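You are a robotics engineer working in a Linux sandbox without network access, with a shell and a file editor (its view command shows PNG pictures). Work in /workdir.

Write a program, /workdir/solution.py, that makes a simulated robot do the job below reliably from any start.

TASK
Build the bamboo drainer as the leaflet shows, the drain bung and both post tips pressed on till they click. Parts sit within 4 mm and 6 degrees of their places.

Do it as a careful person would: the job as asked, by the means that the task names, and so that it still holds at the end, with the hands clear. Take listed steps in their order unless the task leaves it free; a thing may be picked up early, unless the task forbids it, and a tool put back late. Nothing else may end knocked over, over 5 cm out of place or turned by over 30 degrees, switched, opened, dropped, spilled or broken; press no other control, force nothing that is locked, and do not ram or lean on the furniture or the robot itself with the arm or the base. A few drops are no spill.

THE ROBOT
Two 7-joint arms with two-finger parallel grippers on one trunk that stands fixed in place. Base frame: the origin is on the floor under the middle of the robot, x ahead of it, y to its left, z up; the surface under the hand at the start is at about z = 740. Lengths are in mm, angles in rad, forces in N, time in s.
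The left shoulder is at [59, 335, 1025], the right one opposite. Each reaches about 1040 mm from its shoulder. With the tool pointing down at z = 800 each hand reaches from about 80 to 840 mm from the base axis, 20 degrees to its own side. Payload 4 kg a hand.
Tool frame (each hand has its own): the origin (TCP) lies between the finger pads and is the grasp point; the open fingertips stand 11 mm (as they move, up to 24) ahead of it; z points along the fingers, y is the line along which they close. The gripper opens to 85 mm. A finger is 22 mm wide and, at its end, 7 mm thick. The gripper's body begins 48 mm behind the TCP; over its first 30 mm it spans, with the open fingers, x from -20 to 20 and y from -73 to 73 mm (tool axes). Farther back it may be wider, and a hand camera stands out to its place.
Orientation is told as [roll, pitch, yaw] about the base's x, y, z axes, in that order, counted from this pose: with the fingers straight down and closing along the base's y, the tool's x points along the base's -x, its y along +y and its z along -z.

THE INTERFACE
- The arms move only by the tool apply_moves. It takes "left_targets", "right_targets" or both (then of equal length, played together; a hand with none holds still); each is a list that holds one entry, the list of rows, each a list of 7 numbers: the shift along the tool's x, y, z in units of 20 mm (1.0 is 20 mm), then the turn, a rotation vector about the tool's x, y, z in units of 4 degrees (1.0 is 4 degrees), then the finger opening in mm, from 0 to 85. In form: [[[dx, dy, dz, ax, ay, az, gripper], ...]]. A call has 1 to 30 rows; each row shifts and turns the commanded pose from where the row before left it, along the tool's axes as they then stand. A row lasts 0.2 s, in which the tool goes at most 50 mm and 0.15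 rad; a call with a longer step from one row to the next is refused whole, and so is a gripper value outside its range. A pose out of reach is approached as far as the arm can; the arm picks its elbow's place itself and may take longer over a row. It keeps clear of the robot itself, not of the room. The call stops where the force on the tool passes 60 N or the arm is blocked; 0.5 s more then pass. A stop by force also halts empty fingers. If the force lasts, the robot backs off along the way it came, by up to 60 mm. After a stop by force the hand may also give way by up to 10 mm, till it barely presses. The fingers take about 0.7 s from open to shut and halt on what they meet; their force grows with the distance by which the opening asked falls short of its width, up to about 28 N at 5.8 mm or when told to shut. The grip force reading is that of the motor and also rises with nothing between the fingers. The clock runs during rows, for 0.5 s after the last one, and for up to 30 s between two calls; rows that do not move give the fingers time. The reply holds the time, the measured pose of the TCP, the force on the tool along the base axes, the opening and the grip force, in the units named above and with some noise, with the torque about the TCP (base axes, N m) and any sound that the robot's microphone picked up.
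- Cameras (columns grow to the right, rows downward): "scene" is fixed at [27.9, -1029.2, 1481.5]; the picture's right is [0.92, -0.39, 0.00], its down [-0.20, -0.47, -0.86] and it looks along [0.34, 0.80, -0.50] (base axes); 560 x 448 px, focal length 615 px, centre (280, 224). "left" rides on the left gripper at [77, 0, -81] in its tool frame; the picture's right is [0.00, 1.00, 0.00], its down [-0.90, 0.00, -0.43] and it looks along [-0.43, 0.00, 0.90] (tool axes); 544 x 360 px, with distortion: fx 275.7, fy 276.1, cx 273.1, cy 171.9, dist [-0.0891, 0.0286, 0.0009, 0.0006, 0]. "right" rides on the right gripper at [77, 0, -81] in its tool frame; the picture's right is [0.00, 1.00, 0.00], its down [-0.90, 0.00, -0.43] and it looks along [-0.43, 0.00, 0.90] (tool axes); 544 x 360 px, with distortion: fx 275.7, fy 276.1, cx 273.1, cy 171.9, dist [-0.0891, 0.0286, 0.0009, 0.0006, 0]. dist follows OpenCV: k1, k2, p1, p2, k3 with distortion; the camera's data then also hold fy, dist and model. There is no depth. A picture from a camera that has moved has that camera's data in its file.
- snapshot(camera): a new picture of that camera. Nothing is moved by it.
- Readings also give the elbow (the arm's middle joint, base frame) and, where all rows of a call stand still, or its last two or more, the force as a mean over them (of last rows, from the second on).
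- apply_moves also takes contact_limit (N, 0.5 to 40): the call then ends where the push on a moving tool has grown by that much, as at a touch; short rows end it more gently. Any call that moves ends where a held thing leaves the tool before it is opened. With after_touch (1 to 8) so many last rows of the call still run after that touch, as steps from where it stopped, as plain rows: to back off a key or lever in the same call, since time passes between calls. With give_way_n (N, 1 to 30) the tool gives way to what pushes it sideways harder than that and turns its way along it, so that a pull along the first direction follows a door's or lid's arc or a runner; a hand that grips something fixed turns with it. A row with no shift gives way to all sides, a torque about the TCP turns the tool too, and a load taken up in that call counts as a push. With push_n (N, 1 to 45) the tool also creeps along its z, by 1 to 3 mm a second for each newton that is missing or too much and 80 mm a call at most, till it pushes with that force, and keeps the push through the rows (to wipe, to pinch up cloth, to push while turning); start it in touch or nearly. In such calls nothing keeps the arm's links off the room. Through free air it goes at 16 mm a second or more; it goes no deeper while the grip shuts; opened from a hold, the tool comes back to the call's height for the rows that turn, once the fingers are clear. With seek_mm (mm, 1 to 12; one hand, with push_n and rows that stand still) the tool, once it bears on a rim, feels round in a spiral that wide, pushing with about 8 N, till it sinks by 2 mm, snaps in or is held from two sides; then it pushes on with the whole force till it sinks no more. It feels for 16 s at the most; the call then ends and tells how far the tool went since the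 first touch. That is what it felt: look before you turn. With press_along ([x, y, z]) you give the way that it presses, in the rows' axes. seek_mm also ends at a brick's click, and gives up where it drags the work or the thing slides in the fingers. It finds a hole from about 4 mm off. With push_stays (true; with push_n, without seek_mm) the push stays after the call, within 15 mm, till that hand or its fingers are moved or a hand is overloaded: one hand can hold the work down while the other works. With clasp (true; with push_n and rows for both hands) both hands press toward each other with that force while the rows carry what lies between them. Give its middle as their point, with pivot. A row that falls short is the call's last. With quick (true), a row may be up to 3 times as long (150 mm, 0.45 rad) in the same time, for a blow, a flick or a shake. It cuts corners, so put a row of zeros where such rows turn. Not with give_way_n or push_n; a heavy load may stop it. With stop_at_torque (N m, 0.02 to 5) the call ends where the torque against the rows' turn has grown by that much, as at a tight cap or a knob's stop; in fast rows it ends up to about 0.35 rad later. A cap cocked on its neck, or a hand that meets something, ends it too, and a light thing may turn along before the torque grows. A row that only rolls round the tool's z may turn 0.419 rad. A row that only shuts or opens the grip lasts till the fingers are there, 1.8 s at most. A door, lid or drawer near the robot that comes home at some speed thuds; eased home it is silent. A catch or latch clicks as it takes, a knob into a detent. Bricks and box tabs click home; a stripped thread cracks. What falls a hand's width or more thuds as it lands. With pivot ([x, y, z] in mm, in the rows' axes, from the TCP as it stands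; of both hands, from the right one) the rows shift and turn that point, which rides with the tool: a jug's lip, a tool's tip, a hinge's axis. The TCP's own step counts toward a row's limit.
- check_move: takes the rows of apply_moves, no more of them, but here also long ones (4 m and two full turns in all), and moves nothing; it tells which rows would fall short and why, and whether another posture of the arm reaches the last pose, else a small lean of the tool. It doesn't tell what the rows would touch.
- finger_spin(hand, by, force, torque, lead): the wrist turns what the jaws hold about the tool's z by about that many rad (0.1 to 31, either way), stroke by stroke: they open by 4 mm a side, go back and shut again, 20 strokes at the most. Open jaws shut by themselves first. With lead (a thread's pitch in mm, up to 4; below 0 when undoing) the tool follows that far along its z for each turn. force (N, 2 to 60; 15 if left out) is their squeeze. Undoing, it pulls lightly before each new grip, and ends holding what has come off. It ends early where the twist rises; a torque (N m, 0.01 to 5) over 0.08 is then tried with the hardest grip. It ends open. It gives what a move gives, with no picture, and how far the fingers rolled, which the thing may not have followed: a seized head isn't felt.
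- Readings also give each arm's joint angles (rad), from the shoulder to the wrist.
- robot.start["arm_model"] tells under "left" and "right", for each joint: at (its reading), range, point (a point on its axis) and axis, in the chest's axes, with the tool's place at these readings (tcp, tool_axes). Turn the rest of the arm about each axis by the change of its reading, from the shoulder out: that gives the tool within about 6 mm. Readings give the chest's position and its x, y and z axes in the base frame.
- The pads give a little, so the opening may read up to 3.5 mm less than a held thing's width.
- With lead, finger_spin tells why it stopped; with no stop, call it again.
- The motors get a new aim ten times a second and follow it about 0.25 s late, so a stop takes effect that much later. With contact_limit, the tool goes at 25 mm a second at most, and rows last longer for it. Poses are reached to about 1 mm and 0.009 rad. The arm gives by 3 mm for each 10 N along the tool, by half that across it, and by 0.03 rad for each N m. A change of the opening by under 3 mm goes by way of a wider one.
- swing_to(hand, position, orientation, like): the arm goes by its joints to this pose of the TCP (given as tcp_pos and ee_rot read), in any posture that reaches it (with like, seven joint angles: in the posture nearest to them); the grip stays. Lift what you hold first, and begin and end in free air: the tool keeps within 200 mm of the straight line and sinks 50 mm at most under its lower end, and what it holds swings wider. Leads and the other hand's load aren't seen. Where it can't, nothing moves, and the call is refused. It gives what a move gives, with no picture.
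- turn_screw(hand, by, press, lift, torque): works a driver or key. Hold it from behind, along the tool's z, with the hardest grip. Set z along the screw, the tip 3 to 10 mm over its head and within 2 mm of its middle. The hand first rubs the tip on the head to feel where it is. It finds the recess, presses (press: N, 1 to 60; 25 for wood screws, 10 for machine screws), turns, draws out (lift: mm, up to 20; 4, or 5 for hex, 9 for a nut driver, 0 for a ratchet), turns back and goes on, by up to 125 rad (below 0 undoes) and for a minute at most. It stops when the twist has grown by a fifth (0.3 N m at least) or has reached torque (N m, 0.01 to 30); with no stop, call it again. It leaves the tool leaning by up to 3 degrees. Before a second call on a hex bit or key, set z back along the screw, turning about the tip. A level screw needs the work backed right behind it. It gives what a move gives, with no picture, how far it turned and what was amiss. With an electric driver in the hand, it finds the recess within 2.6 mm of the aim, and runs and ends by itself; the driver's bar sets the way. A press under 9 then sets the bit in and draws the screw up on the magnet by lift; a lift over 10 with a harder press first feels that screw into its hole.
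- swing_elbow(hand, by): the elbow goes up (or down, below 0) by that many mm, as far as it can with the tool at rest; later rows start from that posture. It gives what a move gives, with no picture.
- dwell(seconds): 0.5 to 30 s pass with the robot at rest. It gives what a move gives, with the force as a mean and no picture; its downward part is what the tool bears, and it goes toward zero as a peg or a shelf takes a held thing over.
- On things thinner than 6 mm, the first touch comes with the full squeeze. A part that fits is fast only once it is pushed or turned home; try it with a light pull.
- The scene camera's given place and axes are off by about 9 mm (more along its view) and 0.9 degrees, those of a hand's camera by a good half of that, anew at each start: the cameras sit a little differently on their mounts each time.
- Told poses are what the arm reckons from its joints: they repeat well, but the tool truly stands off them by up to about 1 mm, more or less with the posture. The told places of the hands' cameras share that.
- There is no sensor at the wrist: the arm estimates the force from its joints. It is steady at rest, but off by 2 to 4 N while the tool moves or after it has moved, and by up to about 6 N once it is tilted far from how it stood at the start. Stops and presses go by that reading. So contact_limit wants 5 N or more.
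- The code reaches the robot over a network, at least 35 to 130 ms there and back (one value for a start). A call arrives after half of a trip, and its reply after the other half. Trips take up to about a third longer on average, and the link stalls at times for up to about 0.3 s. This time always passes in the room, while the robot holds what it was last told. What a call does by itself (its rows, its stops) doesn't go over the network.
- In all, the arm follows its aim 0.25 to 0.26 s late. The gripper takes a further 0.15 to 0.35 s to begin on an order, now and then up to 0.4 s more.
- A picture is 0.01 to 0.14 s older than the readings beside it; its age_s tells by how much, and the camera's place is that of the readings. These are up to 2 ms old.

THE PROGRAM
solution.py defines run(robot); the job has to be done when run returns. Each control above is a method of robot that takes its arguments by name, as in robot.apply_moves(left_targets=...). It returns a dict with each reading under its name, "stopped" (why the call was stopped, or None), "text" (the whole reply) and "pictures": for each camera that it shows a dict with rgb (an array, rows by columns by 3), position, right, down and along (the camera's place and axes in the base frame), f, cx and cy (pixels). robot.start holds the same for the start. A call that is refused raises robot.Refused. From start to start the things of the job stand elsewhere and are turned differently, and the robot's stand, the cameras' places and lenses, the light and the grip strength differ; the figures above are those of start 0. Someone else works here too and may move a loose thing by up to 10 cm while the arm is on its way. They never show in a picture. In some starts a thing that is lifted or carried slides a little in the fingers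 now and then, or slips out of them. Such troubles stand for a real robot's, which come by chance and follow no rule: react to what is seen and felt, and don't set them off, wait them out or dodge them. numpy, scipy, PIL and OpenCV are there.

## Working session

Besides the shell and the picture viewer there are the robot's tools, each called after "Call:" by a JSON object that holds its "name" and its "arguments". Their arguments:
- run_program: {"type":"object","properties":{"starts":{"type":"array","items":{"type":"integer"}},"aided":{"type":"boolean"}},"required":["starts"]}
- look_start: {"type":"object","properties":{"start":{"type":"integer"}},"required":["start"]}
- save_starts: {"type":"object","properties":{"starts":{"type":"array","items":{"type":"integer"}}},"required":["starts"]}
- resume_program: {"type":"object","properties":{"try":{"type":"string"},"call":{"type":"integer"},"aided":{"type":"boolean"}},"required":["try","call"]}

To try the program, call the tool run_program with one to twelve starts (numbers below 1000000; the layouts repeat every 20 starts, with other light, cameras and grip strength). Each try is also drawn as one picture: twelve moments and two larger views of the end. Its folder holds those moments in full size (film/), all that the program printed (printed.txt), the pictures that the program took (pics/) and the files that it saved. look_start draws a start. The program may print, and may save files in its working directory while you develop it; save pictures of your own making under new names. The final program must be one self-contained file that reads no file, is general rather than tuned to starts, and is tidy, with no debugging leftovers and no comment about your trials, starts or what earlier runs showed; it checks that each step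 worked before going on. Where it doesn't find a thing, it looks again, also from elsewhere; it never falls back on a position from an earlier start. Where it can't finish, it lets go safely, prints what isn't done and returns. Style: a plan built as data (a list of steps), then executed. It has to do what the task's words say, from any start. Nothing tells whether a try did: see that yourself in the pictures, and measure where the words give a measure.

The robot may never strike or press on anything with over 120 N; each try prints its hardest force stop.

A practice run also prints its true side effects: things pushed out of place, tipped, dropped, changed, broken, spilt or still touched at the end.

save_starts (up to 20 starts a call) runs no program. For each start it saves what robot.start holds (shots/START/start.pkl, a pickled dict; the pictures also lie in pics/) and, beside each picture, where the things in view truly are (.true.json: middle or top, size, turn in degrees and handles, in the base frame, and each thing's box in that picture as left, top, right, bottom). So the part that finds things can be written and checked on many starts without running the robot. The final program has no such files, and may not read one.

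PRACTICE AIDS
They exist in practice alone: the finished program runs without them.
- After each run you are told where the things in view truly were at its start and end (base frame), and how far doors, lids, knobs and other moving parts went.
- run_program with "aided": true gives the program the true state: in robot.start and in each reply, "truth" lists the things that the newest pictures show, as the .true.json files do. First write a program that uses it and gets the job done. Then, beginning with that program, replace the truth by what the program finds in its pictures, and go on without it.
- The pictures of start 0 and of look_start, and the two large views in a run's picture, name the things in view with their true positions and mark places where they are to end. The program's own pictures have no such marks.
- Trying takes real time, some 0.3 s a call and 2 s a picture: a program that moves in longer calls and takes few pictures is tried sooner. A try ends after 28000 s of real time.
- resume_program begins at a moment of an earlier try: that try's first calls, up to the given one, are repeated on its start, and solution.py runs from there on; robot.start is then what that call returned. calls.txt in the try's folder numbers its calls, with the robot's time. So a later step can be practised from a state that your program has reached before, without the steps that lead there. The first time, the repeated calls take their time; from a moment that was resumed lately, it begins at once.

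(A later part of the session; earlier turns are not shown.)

```bash
cd /workdir && cat src/g_job.py
```

```text
# ---------------------------------------------------------------- the things on the table

LOOSE = {"base": 1, "rack": 1, "leaflet": 1, "rail": 2, "cup": 1, "divider": 1, "tip": 2, "bung": 1}
SEEN = 0.45                 # the share of a thing's outline that has to lie on edges
KIT_RADIUS = 520            # things farther than this from the base belong to other kits
OVERVIEW = TABLE + 340
LOOKOUTS = [(330, 320), (560, 320), (560, 70), (330, 70)]


def sure(kind):
    return PARTS[kind].sure if kind in PARTS else SEEN


class Thing:
    """A thing whose pose follows its host: another thing, an arm, or None for the table."""

    def __init__(self, kind, pose, host=None):
        self.kind, self.host = kind, host
        self.lost, self.hard_to_see, self.balks = False, False, 0
        self.pose = pose

    @property
    def pose(self):
        return self.host.pose @ self.local if self.host else self.local

    @pose.setter
    def pose(self, pose):
        self.local = self.host.pose.inverse() @ pose if self.host else pose

    @property
    def shape(self):
        return (SEATED if isinstance(self.host, Thing) else ANYWHERE)[self.kind]

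    @property
    def cloud(self):
        return self.pose(bulk(self.kind))

    @property
    def centre(self):
        return self.pose(middle(self.kind)) if self.kind in PARTS else self.pose.p

    def hand_to(self, host):
        pose, self.host = self.pose, host
        self.pose = pose


class Bench:
    """Knows where the things are, and moves the hands among them."""

    def __init__(self, robot):
        self.arms = [Arm(robot, "right"), Arm(robot, "left")]
        self.things, self.vain_searches = [], 0
        self.ground = np.zeros((0, 3))      # places on the table amid the kit

    @property
    def arm(self):
        """The arm that is at work."""
        return self.arms[0]

    @property
    def held(self):
        return next((thing for thing in self.things if thing.host is self.arm), None)

    @property
    def base(self):
        return self.of_kind("base")[0]

    def of_kind(self, kind):
        return [thing for thing in self.things if thing.kind == kind]

    def clutter(self, *but, fenced=False):
        """The things whose places are known, but for these. A fence stands for the neighbouring kits."""
        def counts(thing):
            return not isinstance(thing, Thing) or not thing.lost and counts(thing.host)

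        clouds = [thing.cloud for thing in self.things if thing not in but and counts(thing)]
        if fenced:
            sides = self.ground[:, 1].min() - 100, self.ground[:, 1].max() + 90
            clouds.append(box(np.r_[150:880:12], sides, TABLE + np.r_[0:150:12]))
        return Clutter(clouds)

    # ---- moving

    def safe_height(self, poses, floor):
        """The height to which lower poses must be raised to keep hand and load clear, and over a floor."""
        arm, held = self.arm, self.held
        load = [held.local(bulk(held.kind))] if held else []
        body = np.concatenate([*hand_body(round(max(arm.opening, arm.asked))), *load])[::2]
        clutter, z = self.clutter(held), min(pose.p[2] for pose in poses)
        for pose in poses:
            while z < OVERVIEW and (pose.raised(z)(body)[:, 2].min() < floor
                                    or clutter.gaps(pose.raised(z)(body), 18).min() < 18):
                z += 10
        return z

    def travel(self, goal):
        """Takes the hand up as far as the way needs, across, and down to a pose."""
        arm, way = self.arm, self.arm.way(goal, 20)
        movable = [PARTS[thing.kind].top for thing in self.things if thing.kind in PARTS and not thing.host]
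        z = self.safe_height(way, TABLE + 15 + max(movable + [45]) if len(way) > 3 else TABLE)
        if z > way[0].p[2] + 3:
            arm.go(arm.nearest(way[0].raised(z)))
        arm.go(arm.nearest(goal.raised(z)))
        if np.linalg.norm(arm.pose.p - goal.p) > 4:
            arm.go(goal, 5, contact_limit=TOUCH)
        dbg("   travel z", z - TABLE, "j", arm.reading("joint angles"), "elbow", arm.reading("elbow")[2])  # dbg

    def park(self):
        arm = self.arm
        aside = Pose((380, arm.side * 560, OVERVIEW), facing(arm.side * 70 * DEG))
        try:
            self.travel(aside)
        except Trouble:
            if arm.pose.p[2] < OVERVIEW - 100:
                raise
        if flat(arm.pose.p - aside.p) > 15 or np.abs(arm.reading("joint angles") - ELBOW_UP).max() > 1.3:
            arm.swing(aside)

    def use(self, arm):
        if arm is not self.arm:
            self.park()
            self.arms.reverse()
        if arm.tangled:
            self.park()

    # ---- looking

    def look_from(self, x, y, z, twist=20, back=0):
        """A picture with the hand over a place, or so far back from it, as near as the arm gets."""
        arm = self.arm
        yaw = arm.side * max(arm.side * arm.bearing(Pose((x, y, z), DOWN)) + twist * DEG, 0)
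        out = level(x, y, 0, yaw)(-back * X)[:2] - arm.shoulder[:2]
        pose = Pose((*arm.shoulder[:2] + unit(out) * np.clip(flat(out), 170, 620), z), facing(yaw))
        self.travel(pose.raised(self.safe_height([pose], TABLE + 155)))
        return arm.look()

    def look_round(self, shift=0):
        return [self.look_from(x - shift, self.arm.side * (y - shift), OVERVIEW) for x, y in LOOKOUTS]

    def look_over(self, place, height):
        """Pictures of a place from three sides."""
        if not self.held:
            self.use(self.arms[int(self.arm.side * place[1] < -120)])
            self.arm.asked = 85.0
        return [self.look_from(*place[:2], TABLE + height, twist, 60) for twist in (20, 135, 250)]

    def calibrate_arm(self):
        """Fits the hand camera's mount to pictures of the base; gives the pictures and the base's pose."""
        arm, marks = self.arm, SHAPES["base"][1:]
        for shift in (0, 40, 80):
            views = self.look_round(shift)
            arm.mount = rough_mount(views, arm.mount)
            for base, _ in find_standing("base", remounted(views, arm.mount)):
                views += [self.look_from(*(base.p[:2] - (40, 0)), TABLE + height, twist)
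                          for height, twist in ((250, 30), (250, 115), (250, 200), (170, 200), (170, 115), (170, 30))]
                mount, (base,) = calibrate(views, [(marks, base)], arm.mount)
                rails = find_standing("rail", remounted(views, mount))[:2]
                rails = [(SHAPES["rail"], pose.shifted((base.p[2] - TABLE) * Z)) for pose, fit in rails if fit > 0.55]
                mount, (base, *_) = calibrate(views, [(marks, base)] + rails, mount)
                quality = refine(remounted(views, mount), marks, base, ON_TABLE)[1]
                dbg("calibrated", arm.name, quality, mount.p, base.p, base.yaw / DEG, len(rails))  # dbg
                if quality > 0.7:
                    arm.mount = mount
                    return views[:6], base
        raise Trouble("the drainer's base was not found")

    def survey(self):
        """Calibrates both hands and finds the whole kit."""
        views, centre = [], None
        for arm in self.arms[::-1]:
            self.use(arm)
            seen, base = self.calibrate_arm()
            if centre is None or flat(centre - base.p) > 6:
                views, centre = [], np.r_[base.p[:2], TABLE]
            arm.offset = centre - base.p
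            for view in seen:
                view.tool = view.tool.shifted(arm.offset)
            views += remounted(seen, arm.mount)
        for shift in (40, 40, 80, 80, None):
            self.take_stock(views)
            missing = [kind for kind, count in LOOSE.items() if len(self.of_kind(kind)) < count]
            if not missing:
                break
            if not shift:
                raise Trouble(f"not found: {', '.join(missing)}")
            self.use(self.arms[1])
            views = self.look_round(shift)
        kit = np.concatenate([thing.cloud[:, :2] for thing in self.things if thing.kind != "leaflet"])
        sides, places = ConvexHull(kit).equations, AREA[::4, ::4].reshape(-1, 3) + TABLE * Z
        self.ground = places[(places[:, :2] @ sides[:, :2].T + sides[:, 2]).max(1) < -35]

    def take_stock(self, views):
        for kind, count in LOOSE.items():
            wanted = count - len(self.of_kind(kind))
            for pose in self.discover(kind, views, wanted) if wanted else []:
                thing = Thing(kind, pose)
                riders = [Thing(rider, pose @ Pose(at), thing) for rider, at in RACK_SLOTS if kind == "rack"]
                self.things += [thing, *riders]
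            if kind not in PARTS and not self.of_kind(kind):
                break

    def discover(self, kind, views, wanted):
        """The poses of up to so many new things of a kind. A part that shows only faintly gets a close look."""
        clutter = self.clutter()
        found = find_rack(views, RACK_SLOTS) if kind == "rack" else find_standing(kind, views, clutter)
        if kind not in PARTS:
            return credible(kind, found, clutter, SEEN)[:wanted]
        found = [(pose, quality) for pose, quality in found if flat(pose.p - self.base.pose.p) < KIT_RADIUS]
        plain = credible(kind, found, clutter, sure(kind) + 0.1)[:wanted]
        faint = credible(kind, found, clutter, 0.8 * sure(kind))[len(plain):wanted]
        return plain + [pose for guess in faint for pose in self.confirm(kind, guess)]

    def seen_in_place(self, thing, views):
        return refine(views, thing.shape, thing.pose, (1, 1, 0, 0, 0, 0.01), clutter=self.clutter(thing))[1] > 0.8

    def locate(self, thing, views):
        """Fits a thing near where it should be; tells whether it, or something that sits on it, is seen there."""
        thing.lost = False
        before, clutter, play = thing.pose, self.clutter(thing), (2, 2, 0, 0, 0, 0.02)
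        guess, _ = best_of(views, thing.shape, before, around(before, 5, 1, np.r_[-1:2] * DEG), clutter)
        pose, quality = refine(views, thing.shape, before, play, clutter=clutter)
        other, better = refine(views, thing.shape, guess, play, clutter=clutter)
        if better > quality + 0.05:
            pose, quality = other, better
        note("locate", thing.kind, views[0], pose, before, quality)  # dbg
        if quality >= sure(thing.kind):
            thing.pose = pose
        else:
            thing.lost = not any(self.seen_in_place(rider, views) for rider in self.things if rider.host is thing)
        return not thing.lost

    def is_there(self, thing, view):
        """Tells whether a thing is where the hand has come for it, and searches for it if not.

        One that the search finds in the same place is taken on trust the next time."""
        trusted, thing.hard_to_see = thing.hard_to_see, False
        if self.locate(thing, [view]) or trusted:
            thing.lost = False
            return True
        last = thing.centre
        self.search(thing)
        thing.hard_to_see = np.linalg.norm(thing.centre - last) < 4
        return False

    def candidates(self, thing, views, place):
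        """Where a lost thing may be, as (pose, quality)."""
        if thing.kind in PARTS:
            return find_fallen(thing.kind, views, place, 165, self.clutter())
        if thing.kind == "rack":
            return find_rack(views, [(rider.kind, rider.local.p) for rider in self.things if rider.host is thing])
        return find_standing(thing.kind, views, self.clutter())

    def confirm(self, kind, guess):
        """Looks closely at what seems to be a part; gives its pose in a list if it is one."""
        if kind not in PARTS:
            return [guess]
        place, clutter = guess(middle(kind)), self.clutter()
        found = find_fallen(kind, self.look_over(place, 170), place, 25, clutter)
        for pose, quality in found: note("fallen", kind, None, pose, pose, quality)  # dbg
        return credible(kind, found, clutter, sure(kind) + 0.1)

    def search(self, thing):
        """Finds a thing again: moved along with what it sits in, near where it was, or anywhere amid the kit."""
        dbg(" SEARCH", thing.kind, thing.pose.p)  # dbg
        last = thing.centre
        if thing.host:
            self.search(thing.host)
            thing.lost = flat(thing.centre - last) < 3
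            if not thing.lost:
                return
        views = self.look_over(last, 260)
        if (thing.host or thing.kind not in PARTS) and self.locate(thing, views):
            return
        low, high = self.ground.min(0), self.ground.max(0)
        others = box((low[0] + 60, high[0] - 60), np.linspace(low[1], high[1], 4), [TABLE])
        for place in [last, *sorted(others, key=lambda place: flat(place - last))]:
            views = views if place is last else self.look_over(place, 260)
            found = self.candidates(thing, views, place)
            for guess in credible(thing.kind, found, self.clutter(), 0.8 * sure(thing.kind))[:2]:
                for pose in self.confirm(thing.kind, guess):
                    thing.host, thing.local, thing.lost = None, pose, False
                    return
        self.vain_searches += 1
        raise Trouble(f"the {thing.kind} was not found again")

    def measure_held(self, view, way=Z, pivot=PADS):
        """Fits the held part's pose in the fingers, where it may have slid along a way and tipped about a pivot."""
        arm, thing, views = self.arm, self.held, []
        if arm.opening < PARTS[thing.kind].width - 4:
            raise Trouble(f"the {thing.kind} slipped out of the fingers")
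        pose, quality = fit_held([view.in_tool_frame()], thing.kind, thing.local)
        note("held", thing.kind, view, view.tool @ pose, thing.pose, quality, view.tool @ PADS)  # dbg
        if quality < SEEN:
            for rise in (40, 25):
                arm.rise(rise)
                views.append(arm.look().in_tool_frame())
            pose, quality = fit_slid(views, thing.kind, thing.local, way, pivot)
            note("slid", thing.kind, view, arm.pose @ pose, thing.pose, quality, arm.pose @ PADS)  # dbg
            arm.go(view.tool, 5, contact_limit=TOUCH)
        if quality >= SEEN:
            thing.local = pose

    # ---- taking and putting down

    def free_spots(self, thing, count=8):
        """The places amid the kit, on the table or the base's floor, that have the most room."""
        on_base = (np.abs(self.base.pose.inverse()(self.ground)[:, :2]) < (150, 100)).all(1)
        places, spots = self.ground + FLOOR * on_base[:, None] * Z, []
        room = np.minimum(self.clutter(thing).gaps(places + 5 * Z, 80),
                          np.linalg.norm(places - self.base.pose((*DRAIN, FLOOR)), axis=1) - 13)
        while len(spots) < count and (not spots or room.max() > 25):
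            spots.append(places[room.argmax()])
            room[np.linalg.norm(places - spots[-1], axis=1) < 60] = 0
        return spots

    def pick(self, thing, arm, tool, width):
        """Takes a part with the tool in this pose; tells whether the part was still there."""
        grasp = thing.pose.inverse() @ tool
        clear = thing.cloud[:, 2].max() - lowest_finger(tool, width)
        self.use(arm)
        arm.asked = opening_for(width)
        self.travel(tool.shifted((clear + 26) * Z))
        if not self.is_there(thing, arm.look()):
            return False
        tool, thing.lost = thing.pose @ grasp, True     # till the fingers have it, they may push it away
        arm.go(tool.shifted((clear + 3) * Z), 5, contact_limit=TOUCH)
        if arm.move(tool, 5, contact_limit=TOUCH):
            arm.ease()
            if np.linalg.norm(arm.pose.p - tool.p) > 6:
                arm.shunned.append(tool)
                raise Trouble(f"the fingers did not get around the {thing.kind}")
        arm.grip(0)
        miss = tool.inverse() @ arm.pose
        dbg("   shut", arm.opening, arm.reading("finger_force"), "miss", miss.p, "force", arm.reading("contact_force"))  # dbg
        if abs(arm.opening - width) > 3.5:
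            arm.shunned.append(tool)
            raise Trouble(f"the fingers shut to {arm.opening:.0f} mm on the {thing.kind}")
        miss = Pose(miss.p * (1, 0, 1), turn(Rotation.from_matrix(miss.R).as_rotvec() * Y))
        thing.host, thing.local, thing.lost = arm, (grasp @ miss).inverse(), False
        return True

    def let_go(self, host=None):
        arm, thing = self.arm, self.held
        thing.hand_to(host)
        arm.grip(opening_for(round(arm.opening)))
        if not host:
            arm.go(arm.pose @ Pose(-35 * Z), 4)
        arm.rise(max(thing.cloud[:, 2].max() - lowest_finger(arm.pose, arm.opening), 0) + 22)

    def put_down(self):
        """Puts the held part down upright, or else in a pose from which that is easier."""
        arm, held = self.arm, self.held
        held.lost = True
        arm.rise(30, TABLE + 160)
        *_, tool = easiest_turning([(0, arm, held.pose, arm.pose)], held.kind, round(arm.opening),
                                   self.free_spots(held), self.clutter(fenced=True))
        self.travel(tool.shifted(25 * Z))
        arm.move(tool.shifted(-4 * Z), 1.5, contact_limit=TOUCH)
        arm.ease()
        dbg("   put down", arm.pose.p - tool.p, held.pose.tilt / DEG, arm.reading("contact_force"))  # dbg
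        self.let_go()

    def lower_and_let_go(self):
        self.arm.move(self.arm.pose.shifted((TABLE - self.arm.pose.p[2]) * Z), 4, contact_limit=TOUCH)
        self.arm.ease()
        self.let_go()

    def turn_over(self, thing):
        spots, clutter = self.free_spots(thing), self.clutter(thing, fenced=True)
        arm, thing.pose, tool = choose_turning(self.arms, thing.kind, thing.pose, spots, clutter)
        if self.pick(thing, arm, tool, FALLEN[thing.kind].width):
            self.put_down()

    def back_off(self):
        """Gets the hand free after something went wrong; tells whether it has lost its part."""
        arm, held = self.arm, self.held
        with suppress(Trouble):
            arm.ease()
            if not held and arm.asked < arm.opening + 2:
                arm.grip(arm.opening + 12)
            arm.rise(50, TABLE + 200)
        dropped = held and arm.opening < PARTS[held.kind].width - 4
        if dropped:
            held.hand_to(None)
            held.lost = True
        if arm.pose.tilt < 155 * DEG:
            with suppress(Trouble):
                arm.go(arm.nearest(Pose(arm.pose.p, facing(arm.angles(arm.pose)[2])).raised(TABLE + 220)))
        return dropped

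    def withdraw(self):
        """Puts down what the hand still holds, and takes the hand away."""
        for action in (self.put_down, self.put_down, self.lower_and_let_go):
            try:
                if self.held:
                    action()
            except Trouble:
                self.back_off()
        with suppress(Trouble):
            self.park()


# ---------------------------------------------------------------- building

class Job(Bench):
    def __init__(self, robot):
        super().__init__(robot)
        self.built = {}

    def host(self, step):
        return self.base if step.host == "base" else self.built[step.host]

    def seat(self, step):
        """Where the step's part belongs. A round host passes on the turn of the base."""
        host = self.host(step)
        return level(*host.pose(step.seat), (host if host.kind == "rail" else self.base).pose.yaw)

    def miss(self, thing, step):
        """The part's pose as seen from its seat."""
        return self.seat(step).inverse() @ thing.pose

    def fetch(self, thing, step):
        """Does what comes next to get a part upright into a hand; tells whether it is there now."""
        if thing.lost:
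            if self.held:
                self.put_down()
            self.search(thing)
        if not self.held and thing.pose.tilt > 8 * DEG:
            self.turn_over(thing)
        elif not self.held:
            arm, tool = choose_grasp(self.arms, thing.kind, thing.pose, self.seat(step), self.clutter(thing))
            if self.pick(thing, arm, tool, PARTS[thing.kind].width):
                arm.rise(30)
        return self.held is thing

    def line_up(self, thing, step):
        """Brings the held part over its seat and measures both; gives the tool's pose for the seated part."""
        arm, host = self.arm, self.host(step)
        for _ in range(4):
            turned = easiest_turn(arm, thing.kind, self.seat(step), thing.local.inverse(), self.clutter(thing))[1]
            spin = self.seat(step).inverse() @ turned
            self.travel((turned @ thing.local.inverse()).shifted((PARTS[thing.kind].depth + 28) * Z))
            view = arm.look()
            self.measure_held(view)
            if self.is_there(host, view) and flat(self.miss(thing, step).p) < 10 and thing.pose.tilt < 6 * DEG:
                return self.seat(step) @ spin @ thing.local.inverse()
        raise Trouble(f"the {thing.kind} did not come over its place")

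    def insert(self, thing, step):
        arm, part = self.arm, PARTS[thing.kind]
        arm.clicks = 0
        seated, home = self.line_up(thing, step), 4.5 if part.clicks else 3
        for height in (part.depth + 10, part.depth + 3, -3):
            if arm.move(seated.shifted(height * Z), 4 if height > 0 else 2, contact_limit=TOUCH):
                break
        dbg("   down", self.miss(thing, step).p, arm.reading("contact_force"))  # dbg
        sank = arm.press(12, seek_mm=4) if self.miss(thing, step).p[2] > home else arm.press(12)
        height = self.miss(thing, step).p[2]
        dbg("   in", self.miss(thing, step).p, arm.reading("contact_force"))  # dbg
        if height > home and not sank and not (part.clicks and arm.clicks):
            arm.shunned.append(seated)
            arm.rise(part.depth + 20 - height)
            if abs(height - part.depth) < 8:
                # It bore on the rim, which tells how far it stands out of the fingers.
                thing.pose = thing.pose.shifted((part.depth - height) * Z)
                self.measure_held(arm.look(), X, Pose(thing.local.p))
            thing.balks += 1
            thing.lost = thing.balks % 2 == 0       # to be put down and taken anew
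            raise Trouble(f"the {thing.kind} did not go in")
        for force, options in ((16, {"seek_mm": 4}), (20, {})):
            if part.clicks and not arm.clicks:
                arm.press(force, **options)

    def press_on_top(self, thing):
        """Presses a part home with the shut fingertips."""
        arm = self.arm
        touch = Pose(thing.pose(PARTS[thing.kind].top * Z), arm.pose.R) @ Pose(-reach_of_fingers(0) * Z)
        self.travel(touch.shifted(22 * Z))
        arm.grip(0)
        arm.move(touch.shifted(-3 * Z), 2, contact_limit=TOUCH)
        for force in (25, 40):
            if not arm.clicks:
                arm.press(force)
        arm.rise(25)
        arm.grip(opening_for(PARTS[thing.kind].width))

    def misfit(self, thing, step, views):
        """How far the pictures show a part over its seat, or turned on it; endless if they don't show it there."""
        part, seat, clutter = PARTS[thing.kind], self.seat(step), self.clutter(thing)
        yaws = np.r_[-45:45:3] * DEG if thing.kind == "divider" else [0]
        sway = 4.5 * (thing.kind == "tip")      # a post has play in its socket
        poses = [pose.shifted(z * Z) for pose in around(seat, sway, 1.5, yaws) for z in range(min(part.depth, 22) + 2)]
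        fits = [refine(views, thing.shape, guess, (0.5, 0.5, 1.5, 0.01, 0.01, 0.02), clutter=clutter)
                for guess in (seat, best_of(views, thing.shape, seat, poses, clutter)[0])]
        pose, quality = fits[fits[1][1] > fits[0][1] + 0.1]
        note("sits", thing.kind, views[0], pose, seat, quality)  # dbg
        miss = seat.inverse() @ pose
        if quality < (0.7 if len(views) == 1 else 0.55) or flat(miss.p) > 3 + sway or miss.tilt > 5 * DEG:
            return np.inf
        thing.pose = pose
        return max(miss.p[2], 40 * abs(miss.yaw) * bool(part.period))

    def check(self, thing, step):
        """Sees that a part is home, and presses on one that has not clicked yet."""
        arm, part = self.arm, PARTS[thing.kind]
        misfit = self.misfit(thing, step, [arm.look()])
        if part.clicks and arm.clicks:
            return
        if misfit > 3 or thing.lost:
            views = self.look_over(self.seat(step).p, 190)
            self.locate(self.base, views)
            misfit = self.misfit(thing, step, views)
        if part.clicks and misfit < part.depth:
            self.arm.clicks, thing.lost = 0, False
            self.press_on_top(thing)
            if self.arm.clicks:
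                return
            misfit = self.misfit(thing, step, self.look_over(self.seat(step).p, 190))
        thing.lost = np.isinf(misfit)
        if misfit > (1.2 if part.clicks else 3):
            thing.hand_to(None)
            raise Trouble(f"the {thing.kind} does not sit in its place")

    def carry_out(self, step):
        dbg("STEP", step.name)  # dbg
        host = self.host(step)
        thing = next(thing for thing in self.of_kind(step.kind) if thing not in self.built.values())
        for _ in range(16):
            try:
                if thing.host is not host:
                    if not self.fetch(thing, step):
                        continue
                    self.insert(thing, step)
                    self.let_go(host)
                self.check(thing, step)
                self.built[step.name], thing.lost = thing, False
                return
            except Trouble as why:
                print(f"{step.name}: {why}")
                dbg("TROUBLE", why)  # dbg
                if self.back_off() and flat(self.miss(thing, step).p) < 15:
                    thing.hand_to(host)     # it may have dropped into its place
                for other in self.things:
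                    other.lost = other.lost and other is thing
                if self.vain_searches > 1:
                    break
        raise Trouble(f"the {step.name} could not be fitted")


def run(robot):
    job = Job(robot)
    try:
        job.survey()
        for step in PLAN:
            if dev_skip(job, step): continue  # dbg
            job.carry_out(step)
    except Trouble as why:
        print(f"Stopped: {why}. Not done: {', '.join(step.name for step in PLAN if step.name not in job.built)}.")
    checkpoint(job)  # dbg
    job.withdraw()
```

```bash
cd /workdir && cat src/a_geom.py src/b_kit.py src/c_view.py
```

```text
"""Builds the bamboo drainer as its leaflet shows.

The hand cameras find the parts by fitting their shapes to the edges in the pictures. Each part is
then picked, measured in the fingers, set into its place by touch, and checked.
Lengths are in mm, angles in rad, forces in N.
"""
import re
from contextlib import suppress
from copy import copy
from dataclasses import dataclass
from functools import lru_cache
from itertools import product

import cv2
import numpy as np
from scipy.optimize import least_squares
from scipy.spatial import ConvexHull, cKDTree
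from scipy.spatial.transform import Rotation

DEG = np.pi / 180
X, Y, Z = np.eye(3)
TABLE = 740.0


# ---------------------------------------------------------------- geometry

def turn(vector):
    return Rotation.from_rotvec(vector).as_matrix()


def unit(v):
    return v / np.maximum(np.linalg.norm(v, axis=-1, keepdims=True), 1e-9)


def wrap(angle, period=2 * np.pi):
    return (angle + period / 2) % period - period / 2


def flat(v):
    """The length of a vector as seen from above."""
    return float(np.hypot(v[0], v[1]))


class Pose:
    def __init__(self, p=(0, 0, 0), R=np.eye(3)):
        self.p, self.R = np.array(p, float), R

    def __matmul__(self, other):
        return Pose(self(other.p), self.R @ other.R)

    def __call__(self, points):
        return np.asarray(points, float) @ self.R.T + self.p

    def inverse(self):
        return Pose(-self.R.T @ self.p, self.R.T)

    def shifted(self, by):
        return Pose(self.p + by, self.R)

    def raised(self, z):
        """This pose at that height, unless it is higher."""
        return self.shifted(max(z - self.p[2], 0) * Z)

    @property
    def yaw(self):
        return np.arctan2(self.R[1, 0], self.R[0, 0])

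    @property
    def tilt(self):
        return np.arccos(np.clip(self.R[2, 2], -1, 1))


def level(x, y, z, yaw=0.0):
    return Pose((x, y, z), turn(yaw * Z))


def circle(r, z, x=0.0, y=0.0, n=40):
    a = np.linspace(0, 2 * np.pi, n, endpoint=False)
    return np.stack([x + r * np.cos(a), y + r * np.sin(a), np.full(n, float(z))], 1)


def lathe(*profile, x=0.0, y=0.0):
    return np.concatenate([circle(r, z, x, y) for r, z in profile])


def box(xs, ys, zs):
    return np.array(list(product(xs, ys, zs)), float)


def filled(pieces, spacing):
    """Points that fill these convex pieces."""
    clouds = []
    for piece in pieces:
        lines = [np.linspace(a, b, int(np.ceil((b - a) / spacing)) + 1) for a, b in zip(piece.min(0), piece.max(0))]
        grid = np.stack(np.meshgrid(*lines), -1).reshape(-1, 3)
        faces = np.unique(ConvexHull(piece).equations.round(5), axis=0)
        heights = grid @ faces[:, :3].T + faces[:, 3]
        outside = np.maximum(heights.max(1), 0)
        clouds.append((grid - outside[:, None] * faces[heights.argmax(1), :3])[outside < spacing / 2])
    return np.concatenate(clouds)


class Clutter:
    """Things that may be in the way of the hand or of a sight line."""

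    def __init__(self, clouds):
        self.tree = cKDTree(np.concatenate([np.zeros((1, 3))] + clouds), balanced_tree=False)

    def gaps(self, points, limit):
        return np.minimum(self.tree.query(points, distance_upper_bound=limit)[0], limit)

    def leaves_room(self, points):
        """Whether a thing that fills these points can be there, and is not one of these things."""
        return (self.gaps(points, 3.0) < 3.0).mean() < 0.35

    def hides(self, eye, points):
        trail = points[:, None] + unit(eye - points)[:, None] * np.arange(6, 170, 4.0)[:, None]
        return (self.gaps(trail, 3.2) < 3.2).any(1)


# ---------------------------------------------------------------- the kit

FLOOR = 5.0
DRAIN = (-35.0, 0.0)
RING = (108.0, 56.0)
SOCKETS = [(108.0, -12.0), (108.0, -68.0)]
RAIL_SEATS = [(-35.0, 55.0), (-35.0, -55.0)]
STUD_HOLES = [-60.0, 60.0]
PEG_HOLES = [80.0, 40.0, 0.0, -40.0, -80.0]
RACK_SLOTS = ([("peg", (x, y, 5)) for x in (63, 21, -21, -63, -105) for y in (-22, 22)]
              + [("post", (105, y, 5)) for y in (-22, 22)])


@dataclass(frozen=True)
class Part:
    """How a kind of part is held and fitted. Heights count from its foot."""
    width: float            # between the pads
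    low: float              # the height of the fingertips
    top: float
    depth: float            # how far it goes into, or over, what takes it
    sure: float             # the share of its outline that has to lie on edges
    clicks: bool = False
    period: float = 0.0     # the turn after which it looks the same; 0 if it is round


PARTS = {
    "bung": Part(14, 13, 26, depth=7, sure=0.68, clicks=True),
    "rail": Part(24, 5, 22, depth=16, sure=0.55, period=np.pi),
    "peg": Part(12, 60, 90, depth=22, sure=0.42),
    "cup": Part(58.6, 59, 88, depth=12, sure=0.5),
    "divider": Part(15, 90, 108, depth=84, sure=0.55, period=np.pi / 2),
    "post": Part(12, 95, 125, depth=22, sure=0.55),
    "tip": Part(22, 4, 20, depth=12, sure=0.65, clicks=True),
}


@dataclass(frozen=True)
class Fallen:
    """How a kind of part lies after a fall, and how it is then held. Angles are in degrees."""
    width: float
    holds: tuple            # the places along it for the pads, the best first
    bite: float             # how far the fingertips go past its axis
    tilts: tuple            # in which it rests on a level surface
    slopes: tuple = (0,)    # with one end on something else
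    settles: float = 0.0    # the tilt from which it falls onto its foot
    reversible: bool = False


FALLEN = {
    "bung": Fallen(26, (8.5,), 5, (0, 55, 110, 180), settles=20),
    "rail": Fallen(23, (0, 30, -30, 60, -60), -2.5, (0, 90), (0, 6, 12), settles=34, reversible=True),
    "peg": Fallen(12, (76, 60, 45), 5, (0, 90), (0, 14, 28, 45), reversible=True),
    "cup": Fallen(58.6, (70, 44), 12, (0, 90, 180), (0, -12, 12, -25, 25, -40, 40)),
    "divider": Fallen(15, (100,), 5, (0, 90), (0, -12, 12, -26, 26)),
    "post": Fallen(12, (110, 86, 62), 5, (0, 90), (0, 11, 23, 38), reversible=True),
    "tip": Fallen(22, (10,), 5, (0, 90, 180), settles=15),
}


def vane(axis):
    across = np.cross(Z, axis)
    return np.array([s * r * axis + t * across + z * Z
                     for r, z in ((24.5, 0), (24.5, 80), (7, 88)) for s in (-1, 1) for t in (-1.4, 1.4)])


def on_leaflet(ys, heights, depths=(0,)):
    """A patch of the leaning leaflet, whose origin lies under its picture of the drainer from above."""
    return Pose((-23, 129, 0), turn(30 * DEG * Y))(box(depths, ys, heights))


# A shape is a list of (tone, convex pieces), with its foot at z = 0. The first entry is the thing's
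# body; the others are marks on it. The tone tells the inside of the outline from the outside.
# A level mark faces up, unless it lies at the foot.
SHAPES = {
    "base": [
        ("teal", [np.concatenate([lathe((12, 6), (12, 12), x=x, y=y) for x in (-138, 138) for y in (-88, 88)])]),
        ("dark", [circle(6.25, 26.7, *at) for at in SOCKETS] + [circle(8.4, 11.4, *DRAIN), circle(29.7, 16.6, *RING)]),
        ("light", [circle(10.9, 27, *at) for at in SOCKETS] + [circle(12.8, 11.8, *DRAIN), circle(33, 17, *RING)]),
        ("any", [lathe((3.6, FLOOR), (3.6, 20.5), x=x + along, y=y) for x, y in RAIL_SEATS for along in STUD_HOLES])],
    "rail": [
        ("wood", [box((-97, 97), (-12, 12), (0, 22))]),
        ("dark", [circle(r, z, x) for r, xs in ((5.95, PEG_HOLES), (4.15, STUD_HOLES)) for x in xs for z in (0, 22)])],
    "peg": [("wood", [lathe((4.8, 0), (6, 1.3), (6, 88.7), (4.8, 90))])],
    "post": [("any", [lathe((4.8, 0), (6, 1.3), (6, 123.7), (4.8, 125))])],
    "tip": [("orange", [lathe((10.2, 0), (10.9, 0.9), (10.9, 18), (8.8, 20))]), ("dark", [circle(6.3, 0)])],
    "bung": [("dark", [lathe((8, 0), (8, 7)), lathe((13, 7.2), (13, 8.8), (11.5, 10)),
                       lathe((6.9, 10), (6.9, 24.2), (5.1, 26))])],
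    "cup": [("any", [lathe((28.8, 0), (29, 88))]), ("dark", [circle(25.7, 88)]), ("any", [circle(29, 88)])],
    "divider": [("teal", [vane(X), vane(Y), lathe((7.6, 84), (7.6, 106.3), (6, 108))])],
    "rack": [("dark", [box((-127, 127), (-42, 42), (0, 24.5))])],
    "leaflet": [("any", [on_leaflet((-210, 210), (0, 297), (0, 2))]), ("dark", [on_leaflet((-180, -78), (12, 81))])],
}

# In the shade between the fingers, colours hardly show.
HELD = {kind: [("any", shape[0][1])] + shape[1:] for kind, shape in SHAPES.items()}

# A fallen divider may lie on the base, which has its colour.
ANYWHERE = {**SHAPES, "divider": HELD["divider"]}

# A peg in a rail has wood around it. Of a divider in its cup, only the top shows.
SEATED = {**SHAPES, "peg": HELD["peg"], "divider": [("any", SHAPES["divider"][0][1][2:] + [
    level(0, 0, 0, yaw)([(r, t, z) for r, z in ((24.5, 80), (7, 88)) for t in (-1.4, 1.4)])
    for yaw in np.r_[0:360:90] * DEG])]}


@lru_cache(None)
def bulk(kind):
    """Points that fill a thing of this kind."""
    pieces = SHAPES[kind][0][1]
    if kind == "base":
        pieces = ([box((-150, 150), (s * 96, s * 100), (FLOOR, 12)) for s in (-1, 1)]
                  + [box((s * 146, s * 150), (-100, 100), (FLOOR, 12)) for s in (-1, 1)]
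                  + [lathe((11, FLOOR), (11, 27), x=x, y=y) for x, y in SOCKETS] + SHAPES[kind][3][1])
        return np.concatenate([filled(pieces, 4.0), circle(31.5, 16, *RING), circle(31.5, 11, *RING)])
    if kind == "leaflet":
        beside = [on_leaflet((210, 600), (0, 297), (0, 2)), on_leaflet((-600, -420), (0, 297), (0, 2))]
        wall = box((152, 156), (-500, 700), (0, 500))
        return np.concatenate([filled(pieces, 4.0), filled(beside + [wall], 10.0)])
    return filled(pieces, 4.0)


# ---------------------------------------------------------------- the gripper's shape

def reach_of_fingers(opening):
    """How far the fingertips stand ahead of the TCP."""
    return np.sqrt(57.15 ** 2 - (opening / 2 - 5.2) ** 2) - 33.0


def finger_pieces(opening):
    """The two fingers as convex pieces in the tool frame."""
    w, tip = opening / 2, reach_of_fingers(opening)
    pieces = [[(x, y, z) for x, z in ((7.5, tip), (11, tip - 3), (11, tip - 38)) for y in (w, w + 7)],
              [(8, w + 7, tip - 6), (8, w + 13, tip - 10), (8, w + 15, tip - 38), (8, w + 7, tip - 38)],
              [(19.5, w + 2, tip - 40), (19.5, w + 15, tip - 39), (19.5, 19, -78), (19.5, 6, -74)],
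              [(14, w + 15, tip - 42), (14, w + 30, tip - 46), (14, 64 + w / 5, -68), (14, w + 15, -75)]]
    return [np.r_[np.multiply(piece, (1, side, 1)), np.multiply(piece, (-1, side, 1))]
            for piece in pieces for side in (-1, 1)]


# ---------------------------------------------------------------- pictures

TONES = ["teal", "wood", "orange", "dark", "light", "any"]


def sample(image, uv):
    """The image's values at these (column, row) places."""
    spots = uv.reshape(-1, uv.shape[-2], 2).astype(np.float32)
    values = cv2.remap(image, spots, None, cv2.INTER_LINEAR, borderMode=cv2.BORDER_REPLICATE)
    return values.reshape(uv.shape[:-1] + image.shape[2:])


def colour_cast(rgb):
    """The colour that the grey table has in this picture."""
    pixels = rgb[:rgb.shape[0] * 3 // 5].reshape(-1, 3).astype(float)
    top = pixels.max(1)
    grey = pixels[(np.ptp(pixels, axis=1) < 0.25 * top) & (top > 0.55 * np.percentile(top, 90)) & (top < 253)]
    return np.median(grey / grey.mean(1, keepdims=True), axis=0) if len(grey) > 500 else np.ones(3)


class View:
    """A hand camera's picture, with the pose of the tool that took it."""

    def __init__(self, picture, tool, opening, mount, cast):
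        self.tool, self.opening = tool, opening
        self.focal = np.array([picture["f"], picture.get("fy", picture["f"])])
        self.centre = np.array([picture["cx"], picture["cy"]])
        self.dist = np.array(picture.get("dist", np.zeros(5)), float)
        self.rgb = cv2.GaussianBlur((picture["rgb"] / cast).astype(np.float32), (0, 0), 0.6)
        self.size = np.array(self.rgb.shape[1::-1])
        r, g, b = np.moveaxis(self.rgb, 2, 0)
        top = self.rgb.max(2) + 8
        light = np.log((self.rgb.mean(2) + 8) / np.percentile(top, 90)) / 0.2
        tones = [np.clip((np.minimum(g, b) - r - np.maximum(b - 1.3 * g, 0)) / top / 0.22 - 0.2, 0, 1),
                 np.clip((np.minimum(r, g) - b) / top / 0.16 - 0.5, 0, 1),
                 np.clip((r - g) / top / 0.15 - 1.9, 0, 1) * np.clip((g - b) / top / 0.1 - 0.3, 0, 1),
                 -light]
        self.tones = np.stack(tones, 2).astype(np.float32)
        self.remount(mount)

    def remount(self, mount):
        self.camera = self.tool @ mount
        self.fingers = self.cover([self.tool(piece) for piece in finger_pieces(self.opening)], 2)

    def in_tool_frame(self):
        view = copy(self)
        view.tool, view.camera = Pose(), self.tool.inverse() @ self.camera
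        return view

    def tone(self, name):
        return self.tones[..., TONES.index(name)]

    def slopes(self, points, camera=None):
        local = (camera or self.camera).inverse()(points)
        return local[..., :2] / np.maximum(local[..., 2:], 10)

    def project(self, points, camera=None):
        x, y = np.moveaxis(np.clip(self.slopes(points, camera), -3, 3), -1, 0)
        k1, k2, p1, p2, k3 = self.dist
        r2 = np.minimum(x * x + y * y, 2.2)
        radial = 1 + r2 * (k1 + r2 * (k2 + r2 * k3))
        bent = [x * radial + 2 * p1 * x * y + p2 * (r2 + 2 * x * x),
                y * radial + p1 * (r2 + 2 * y * y) + 2 * p2 * x * y]
        return np.stack(bent, -1) * self.focal + self.centre

    def on_plane(self, uv, z):
        """Where the sight lines of these pixels meet the level plane at this height."""
        slopes = ((np.asarray(uv, float) - self.centre) / self.focal).reshape(-1, 1, 2)
        slopes = cv2.undistortPoints(slopes, np.eye(3), self.dist)[:, 0]
        rays = np.c_[slopes, np.ones(len(slopes))] @ self.camera.R.T
        return self.camera.p + rays * (z - self.camera.p[2]) / np.minimum(rays[:, 2:], -0.05)

    def cover(self, pieces, margin=0):
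        """The mask of the pixels that these convex pieces cover."""
        mask = np.zeros(self.rgb.shape[:2], np.uint8)
        for piece in pieces:
            cv2.fillConvexPoly(mask, cv2.convexHull(np.round(self.project(piece)).astype(np.int32)), 1)
        return cv2.dilate(mask, np.ones((2 * margin + 1, 2 * margin + 1), np.uint8))

    def speckle(self, points):
        """The mask of the pixels near those of these points."""
        uv = np.round(self.project(points)).astype(int)
        mask = np.zeros(self.rgb.shape[:2], np.uint8)
        mask[tuple(uv[((uv >= 0) & (uv < self.size)).all(1)].T[::-1])] = 1
        return cv2.dilate(mask, np.ones((5, 5), np.uint8)).astype(np.float32)

    def shows(self, uv):
        """Which of these pixels lie in the picture and beside the fingers."""
        return ((uv > 3) & (uv < self.size - 4)).all(-1) & (sample(self.fingers, uv) == 0)

    def evidence(self, uv, normals, tones):
        """How much it looks, from 0 to 1, as if outlines of these tones ran through these pixels."""
        inner, outer = uv - 1.5 * normals, uv + 1.5 * normals
        step = sample(self.tones, inner) - sample(self.tones, outer)
        a, b = sample(self.rgb, inner), sample(self.rgb, outer)
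        change = np.linalg.norm((a - b) / (a + b + 30), axis=-1, keepdims=True) / 0.12
        steps = np.concatenate([step[..., :3] * 2, step[..., 3:], -step[..., 3:], change], -1)
        chosen = np.broadcast_to(tones, uv.shape[:-1])[..., None]
        return np.clip(np.take_along_axis(steps, chosen, -1)[..., 0], 0, 1)

    def edges(self, tone, heading):
        """An image of the evidence for outlines of a tone that face this way, spread by a pixel or two."""
        pixels = np.stack(np.meshgrid(*map(np.arange, self.size)), -1)
        normal = np.array([np.cos(heading), np.sin(heading)], np.float32)
        du, dv = (cv2.Sobel(self.rgb, -1, *order) for order in ((1, 0), (0, 1)))
        square = ((du * normal[0] + dv * normal[1]) ** 2).sum(2) / ((du ** 2 + dv ** 2).sum(2) + 1)
        image = self.evidence(pixels, normal, tone) * np.clip(3 * square - 1.7, 0, 1)
        return cv2.GaussianBlur(cv2.dilate(cv2.blur(image, (3, 3)), None), (0, 0), 1.0)


def remounted(views, mount):
    for view in views:
        view.remount(mount)
    return views


# ---------------------------------------------------------------- fitting shapes to pictures

def outline(view, shape, pose, clutter=None, spacing=2.5):
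    """The visible outline of a shape: its points (own frame), their outward normals (picture) and tones."""
    found, eye = [(np.zeros((0, 3)), np.zeros((0, 2)), np.zeros(0, int))], pose.inverse()(view.camera.p)
    for tone, pieces in shape:
        pieces = [p for p in pieces if np.ptp(p[:, 2]) or unit(eye - p[0])[2] * (1 if p[0, 2] else -1) > 0.2]
        flats = [(view.slopes(pose(piece)) * view.focal).astype(np.float32) for piece in pieces]
        hulls = [cv2.convexHull(f, returnPoints=False)[:, 0] for f in flats]
        hulls = [np.append(hull, hull[0]) for hull in hulls]
        for i, piece in enumerate(pieces):
            corners, rim = piece[hulls[i]], flats[i][hulls[i]]
            run = np.r_[0, np.cumsum(np.linalg.norm(np.diff(rim, axis=0), axis=1))]
            at = np.linspace(0, run[-1], int(np.clip(run[-1] / spacing, 12, 240)), endpoint=False)
            behind, points, ahead = (np.stack([np.interp((at + d) % run[-1], run, c) for c in corners.T], 1)
                                     for d in (-0.5, 0, 0.5))
            along = unit(view.project(pose(ahead)) - view.project(pose(behind)))
            keep = view.shows(view.project(pose(points)))
            spots = view.slopes(pose(points)) * view.focal
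            for j in set(range(len(pieces))) - {i}:
                other = flats[j][hulls[j]]
                if (other.min(0) < rim.max(0)).all() and (other.max(0) > rim.min(0)).all():
                    outward = unit(np.diff(other, axis=0))[:, ::-1] * (1, -1)
                    keep &= ((spots[:, None] - other[:-1]) * outward).sum(2).max(1) > 0.7
            found.append((points[keep], along[keep, ::-1] * (1, -1), np.full(keep.sum(), TONES.index(tone))))
    points, normals, tones = (np.concatenate(column) for column in zip(*found))
    keep = ~clutter.hides(view.camera.p, pose(points)) if clutter else slice(None)
    return points[keep], normals[keep], tones[keep]


def nearest_edges(view, uv, normals, tones, width):
    """For each outline pixel: how far along its normal the fitting edge lies, and how clear that is."""
    steps = np.arange(-width - 0.25, width + 0.3, 0.25)
    spots = uv + steps[:, None, None] * normals
    slope = np.linalg.norm(sample(view.rgb, spots + 0.7 * normals) - sample(view.rgb, spots - 0.7 * normals), axis=2)
    slope = cv2.GaussianBlur(slope, (1, 7), 1.5, borderType=cv2.BORDER_REPLICATE)
    before, here, after = slope[:-2], slope[1:-1], slope[2:]
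    clear = view.evidence(spots[1:-1], normals, tones) * ((here >= before) & (here > after))
    best = (clear * np.sqrt(here) / (1 + (steps[1:-1, None] / width) ** 2)).argmax(0), np.arange(len(uv))
    peak = 0.125 * (after[best] - before[best]) / np.maximum(2 * here[best] - before[best] - after[best], 1e-3)
    return steps[1:-1][best[0]] + np.clip(peak, -0.125, 0.125), clear[best]


class Match:
    """A shape's outline, tied to the edges near it in one picture."""

    def __init__(self, view, shape, pose, width, clutter=None):
        self.view = view
        self.points, self.normals, self.tones = outline(view, shape, pose, clutter)
        self.edges, self.clear = np.zeros((0, 2)), np.zeros(0)
        if len(self.points):
            uv = view.project(pose(self.points))
            off, self.clear = nearest_edges(view, uv, self.normals, self.tones, width)
            self.edges = uv + off[:, None] * self.normals

    def misses(self, pose, camera=None):
        return ((self.view.project(pose(self.points), camera) - self.edges) * self.normals).sum(1)

    def borrowed(self, clutter):
        """Which of the edges may as well be those of other things."""
        return sample(self.view.speckle(clutter.tree.data), self.edges) * (self.tones == TONES.index("any"))

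    def hits(self, pose):
        return (np.abs(self.misses(pose)) < 1.0) * np.minimum(2 * self.clear, 1)


def nudged(pose, change, frame):
    """The pose, shifted along and turned about the axes of a frame."""
    return frame @ Pose(change[:3], turn(change[3:])) @ frame.inverse() @ pose


def refine(views, shape, pose, play, frame=None, clutter=None, widths=(3.0, 2.0, 1.5)):
    """Fits a pose to the nearby edges; gives it with the share of the outline that lies on an edge.

    play tells how far it may well shift along, and turn about, the axes of the frame."""
    frame = frame or Pose(pose.p)
    play = np.array(play, float)
    spread = np.diag(play)[:, play > 0]
    x, fitted = np.zeros(1 + spread.shape[1]), pose
    for width in widths:
        matches = [Match(view, shape, fitted, width, clutter) for view in views]
        count = sum(len(match.points) for match in matches)
        if count < 8:
            return pose, 0.0

        def residuals(x):
            # Neighbouring pixels err alike, and blur makes a whole outline look wider or narrower.
            moved, swell = nudged(pose, spread @ x[1:], frame), 0.4 * x[0]
            misses = np.concatenate([(match.misses(moved) + swell) * match.clear for match in matches])
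            softened = np.sign(misses) * width / 4 * np.sqrt(np.log1p((4 * misses / width) ** 2))
            return np.r_[softened / 0.3 * np.sqrt(min(30 * len(views) / count, 1)), x]

        x = least_squares(residuals, x, max_nfev=15, ftol=1e-4).x
        fitted = nudged(pose, spread @ x[1:], frame)
    return fitted, float(np.concatenate([match.hits(fitted) for match in matches]).mean())


def support(views, shape, pose, candidates, clutter=None, spacing=5.0, ends=0.0):
    """How much evidence the outline has in each of the candidate poses near a pose.

    With ends, only those parts of the outline count that face up or down the picture by that much."""
    turns, places = np.array([c.R for c in candidates]), np.array([c.p for c in candidates])
    total, count = np.zeros(len(candidates)), 0
    for view in views:
        points, normals, tones = outline(view, shape, pose, clutter, spacing)
        keep = np.abs(normals[:, 1]) >= ends
        if keep.any():
            uv = view.project(np.einsum("cij,pj->cpi", turns, points[keep]) + places[:, None])
            total += (view.evidence(uv, normals[keep], tones[keep]) * view.shows(uv)).sum(1)
            count += keep.sum()
    return total / max(count, 8)


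def best_of(views, shape, pose, candidates, clutter=None):
    scores = support(views, shape, pose, candidates, clutter)
    return candidates[scores.argmax()], scores.max()


def around(pose, radius, step, yaws=(0.0,)):
    """A grid of poses, shifted and turned in the level plane."""
    line = np.arange(-radius, radius + step / 2, step)
    return [Pose(pose.p + (x, y, 0), R) for R in [turn(yaw * Z) @ pose.R for yaw in yaws]
            for x, y in product(line, line) if np.hypot(x, y) <= radius + step / 2]
```

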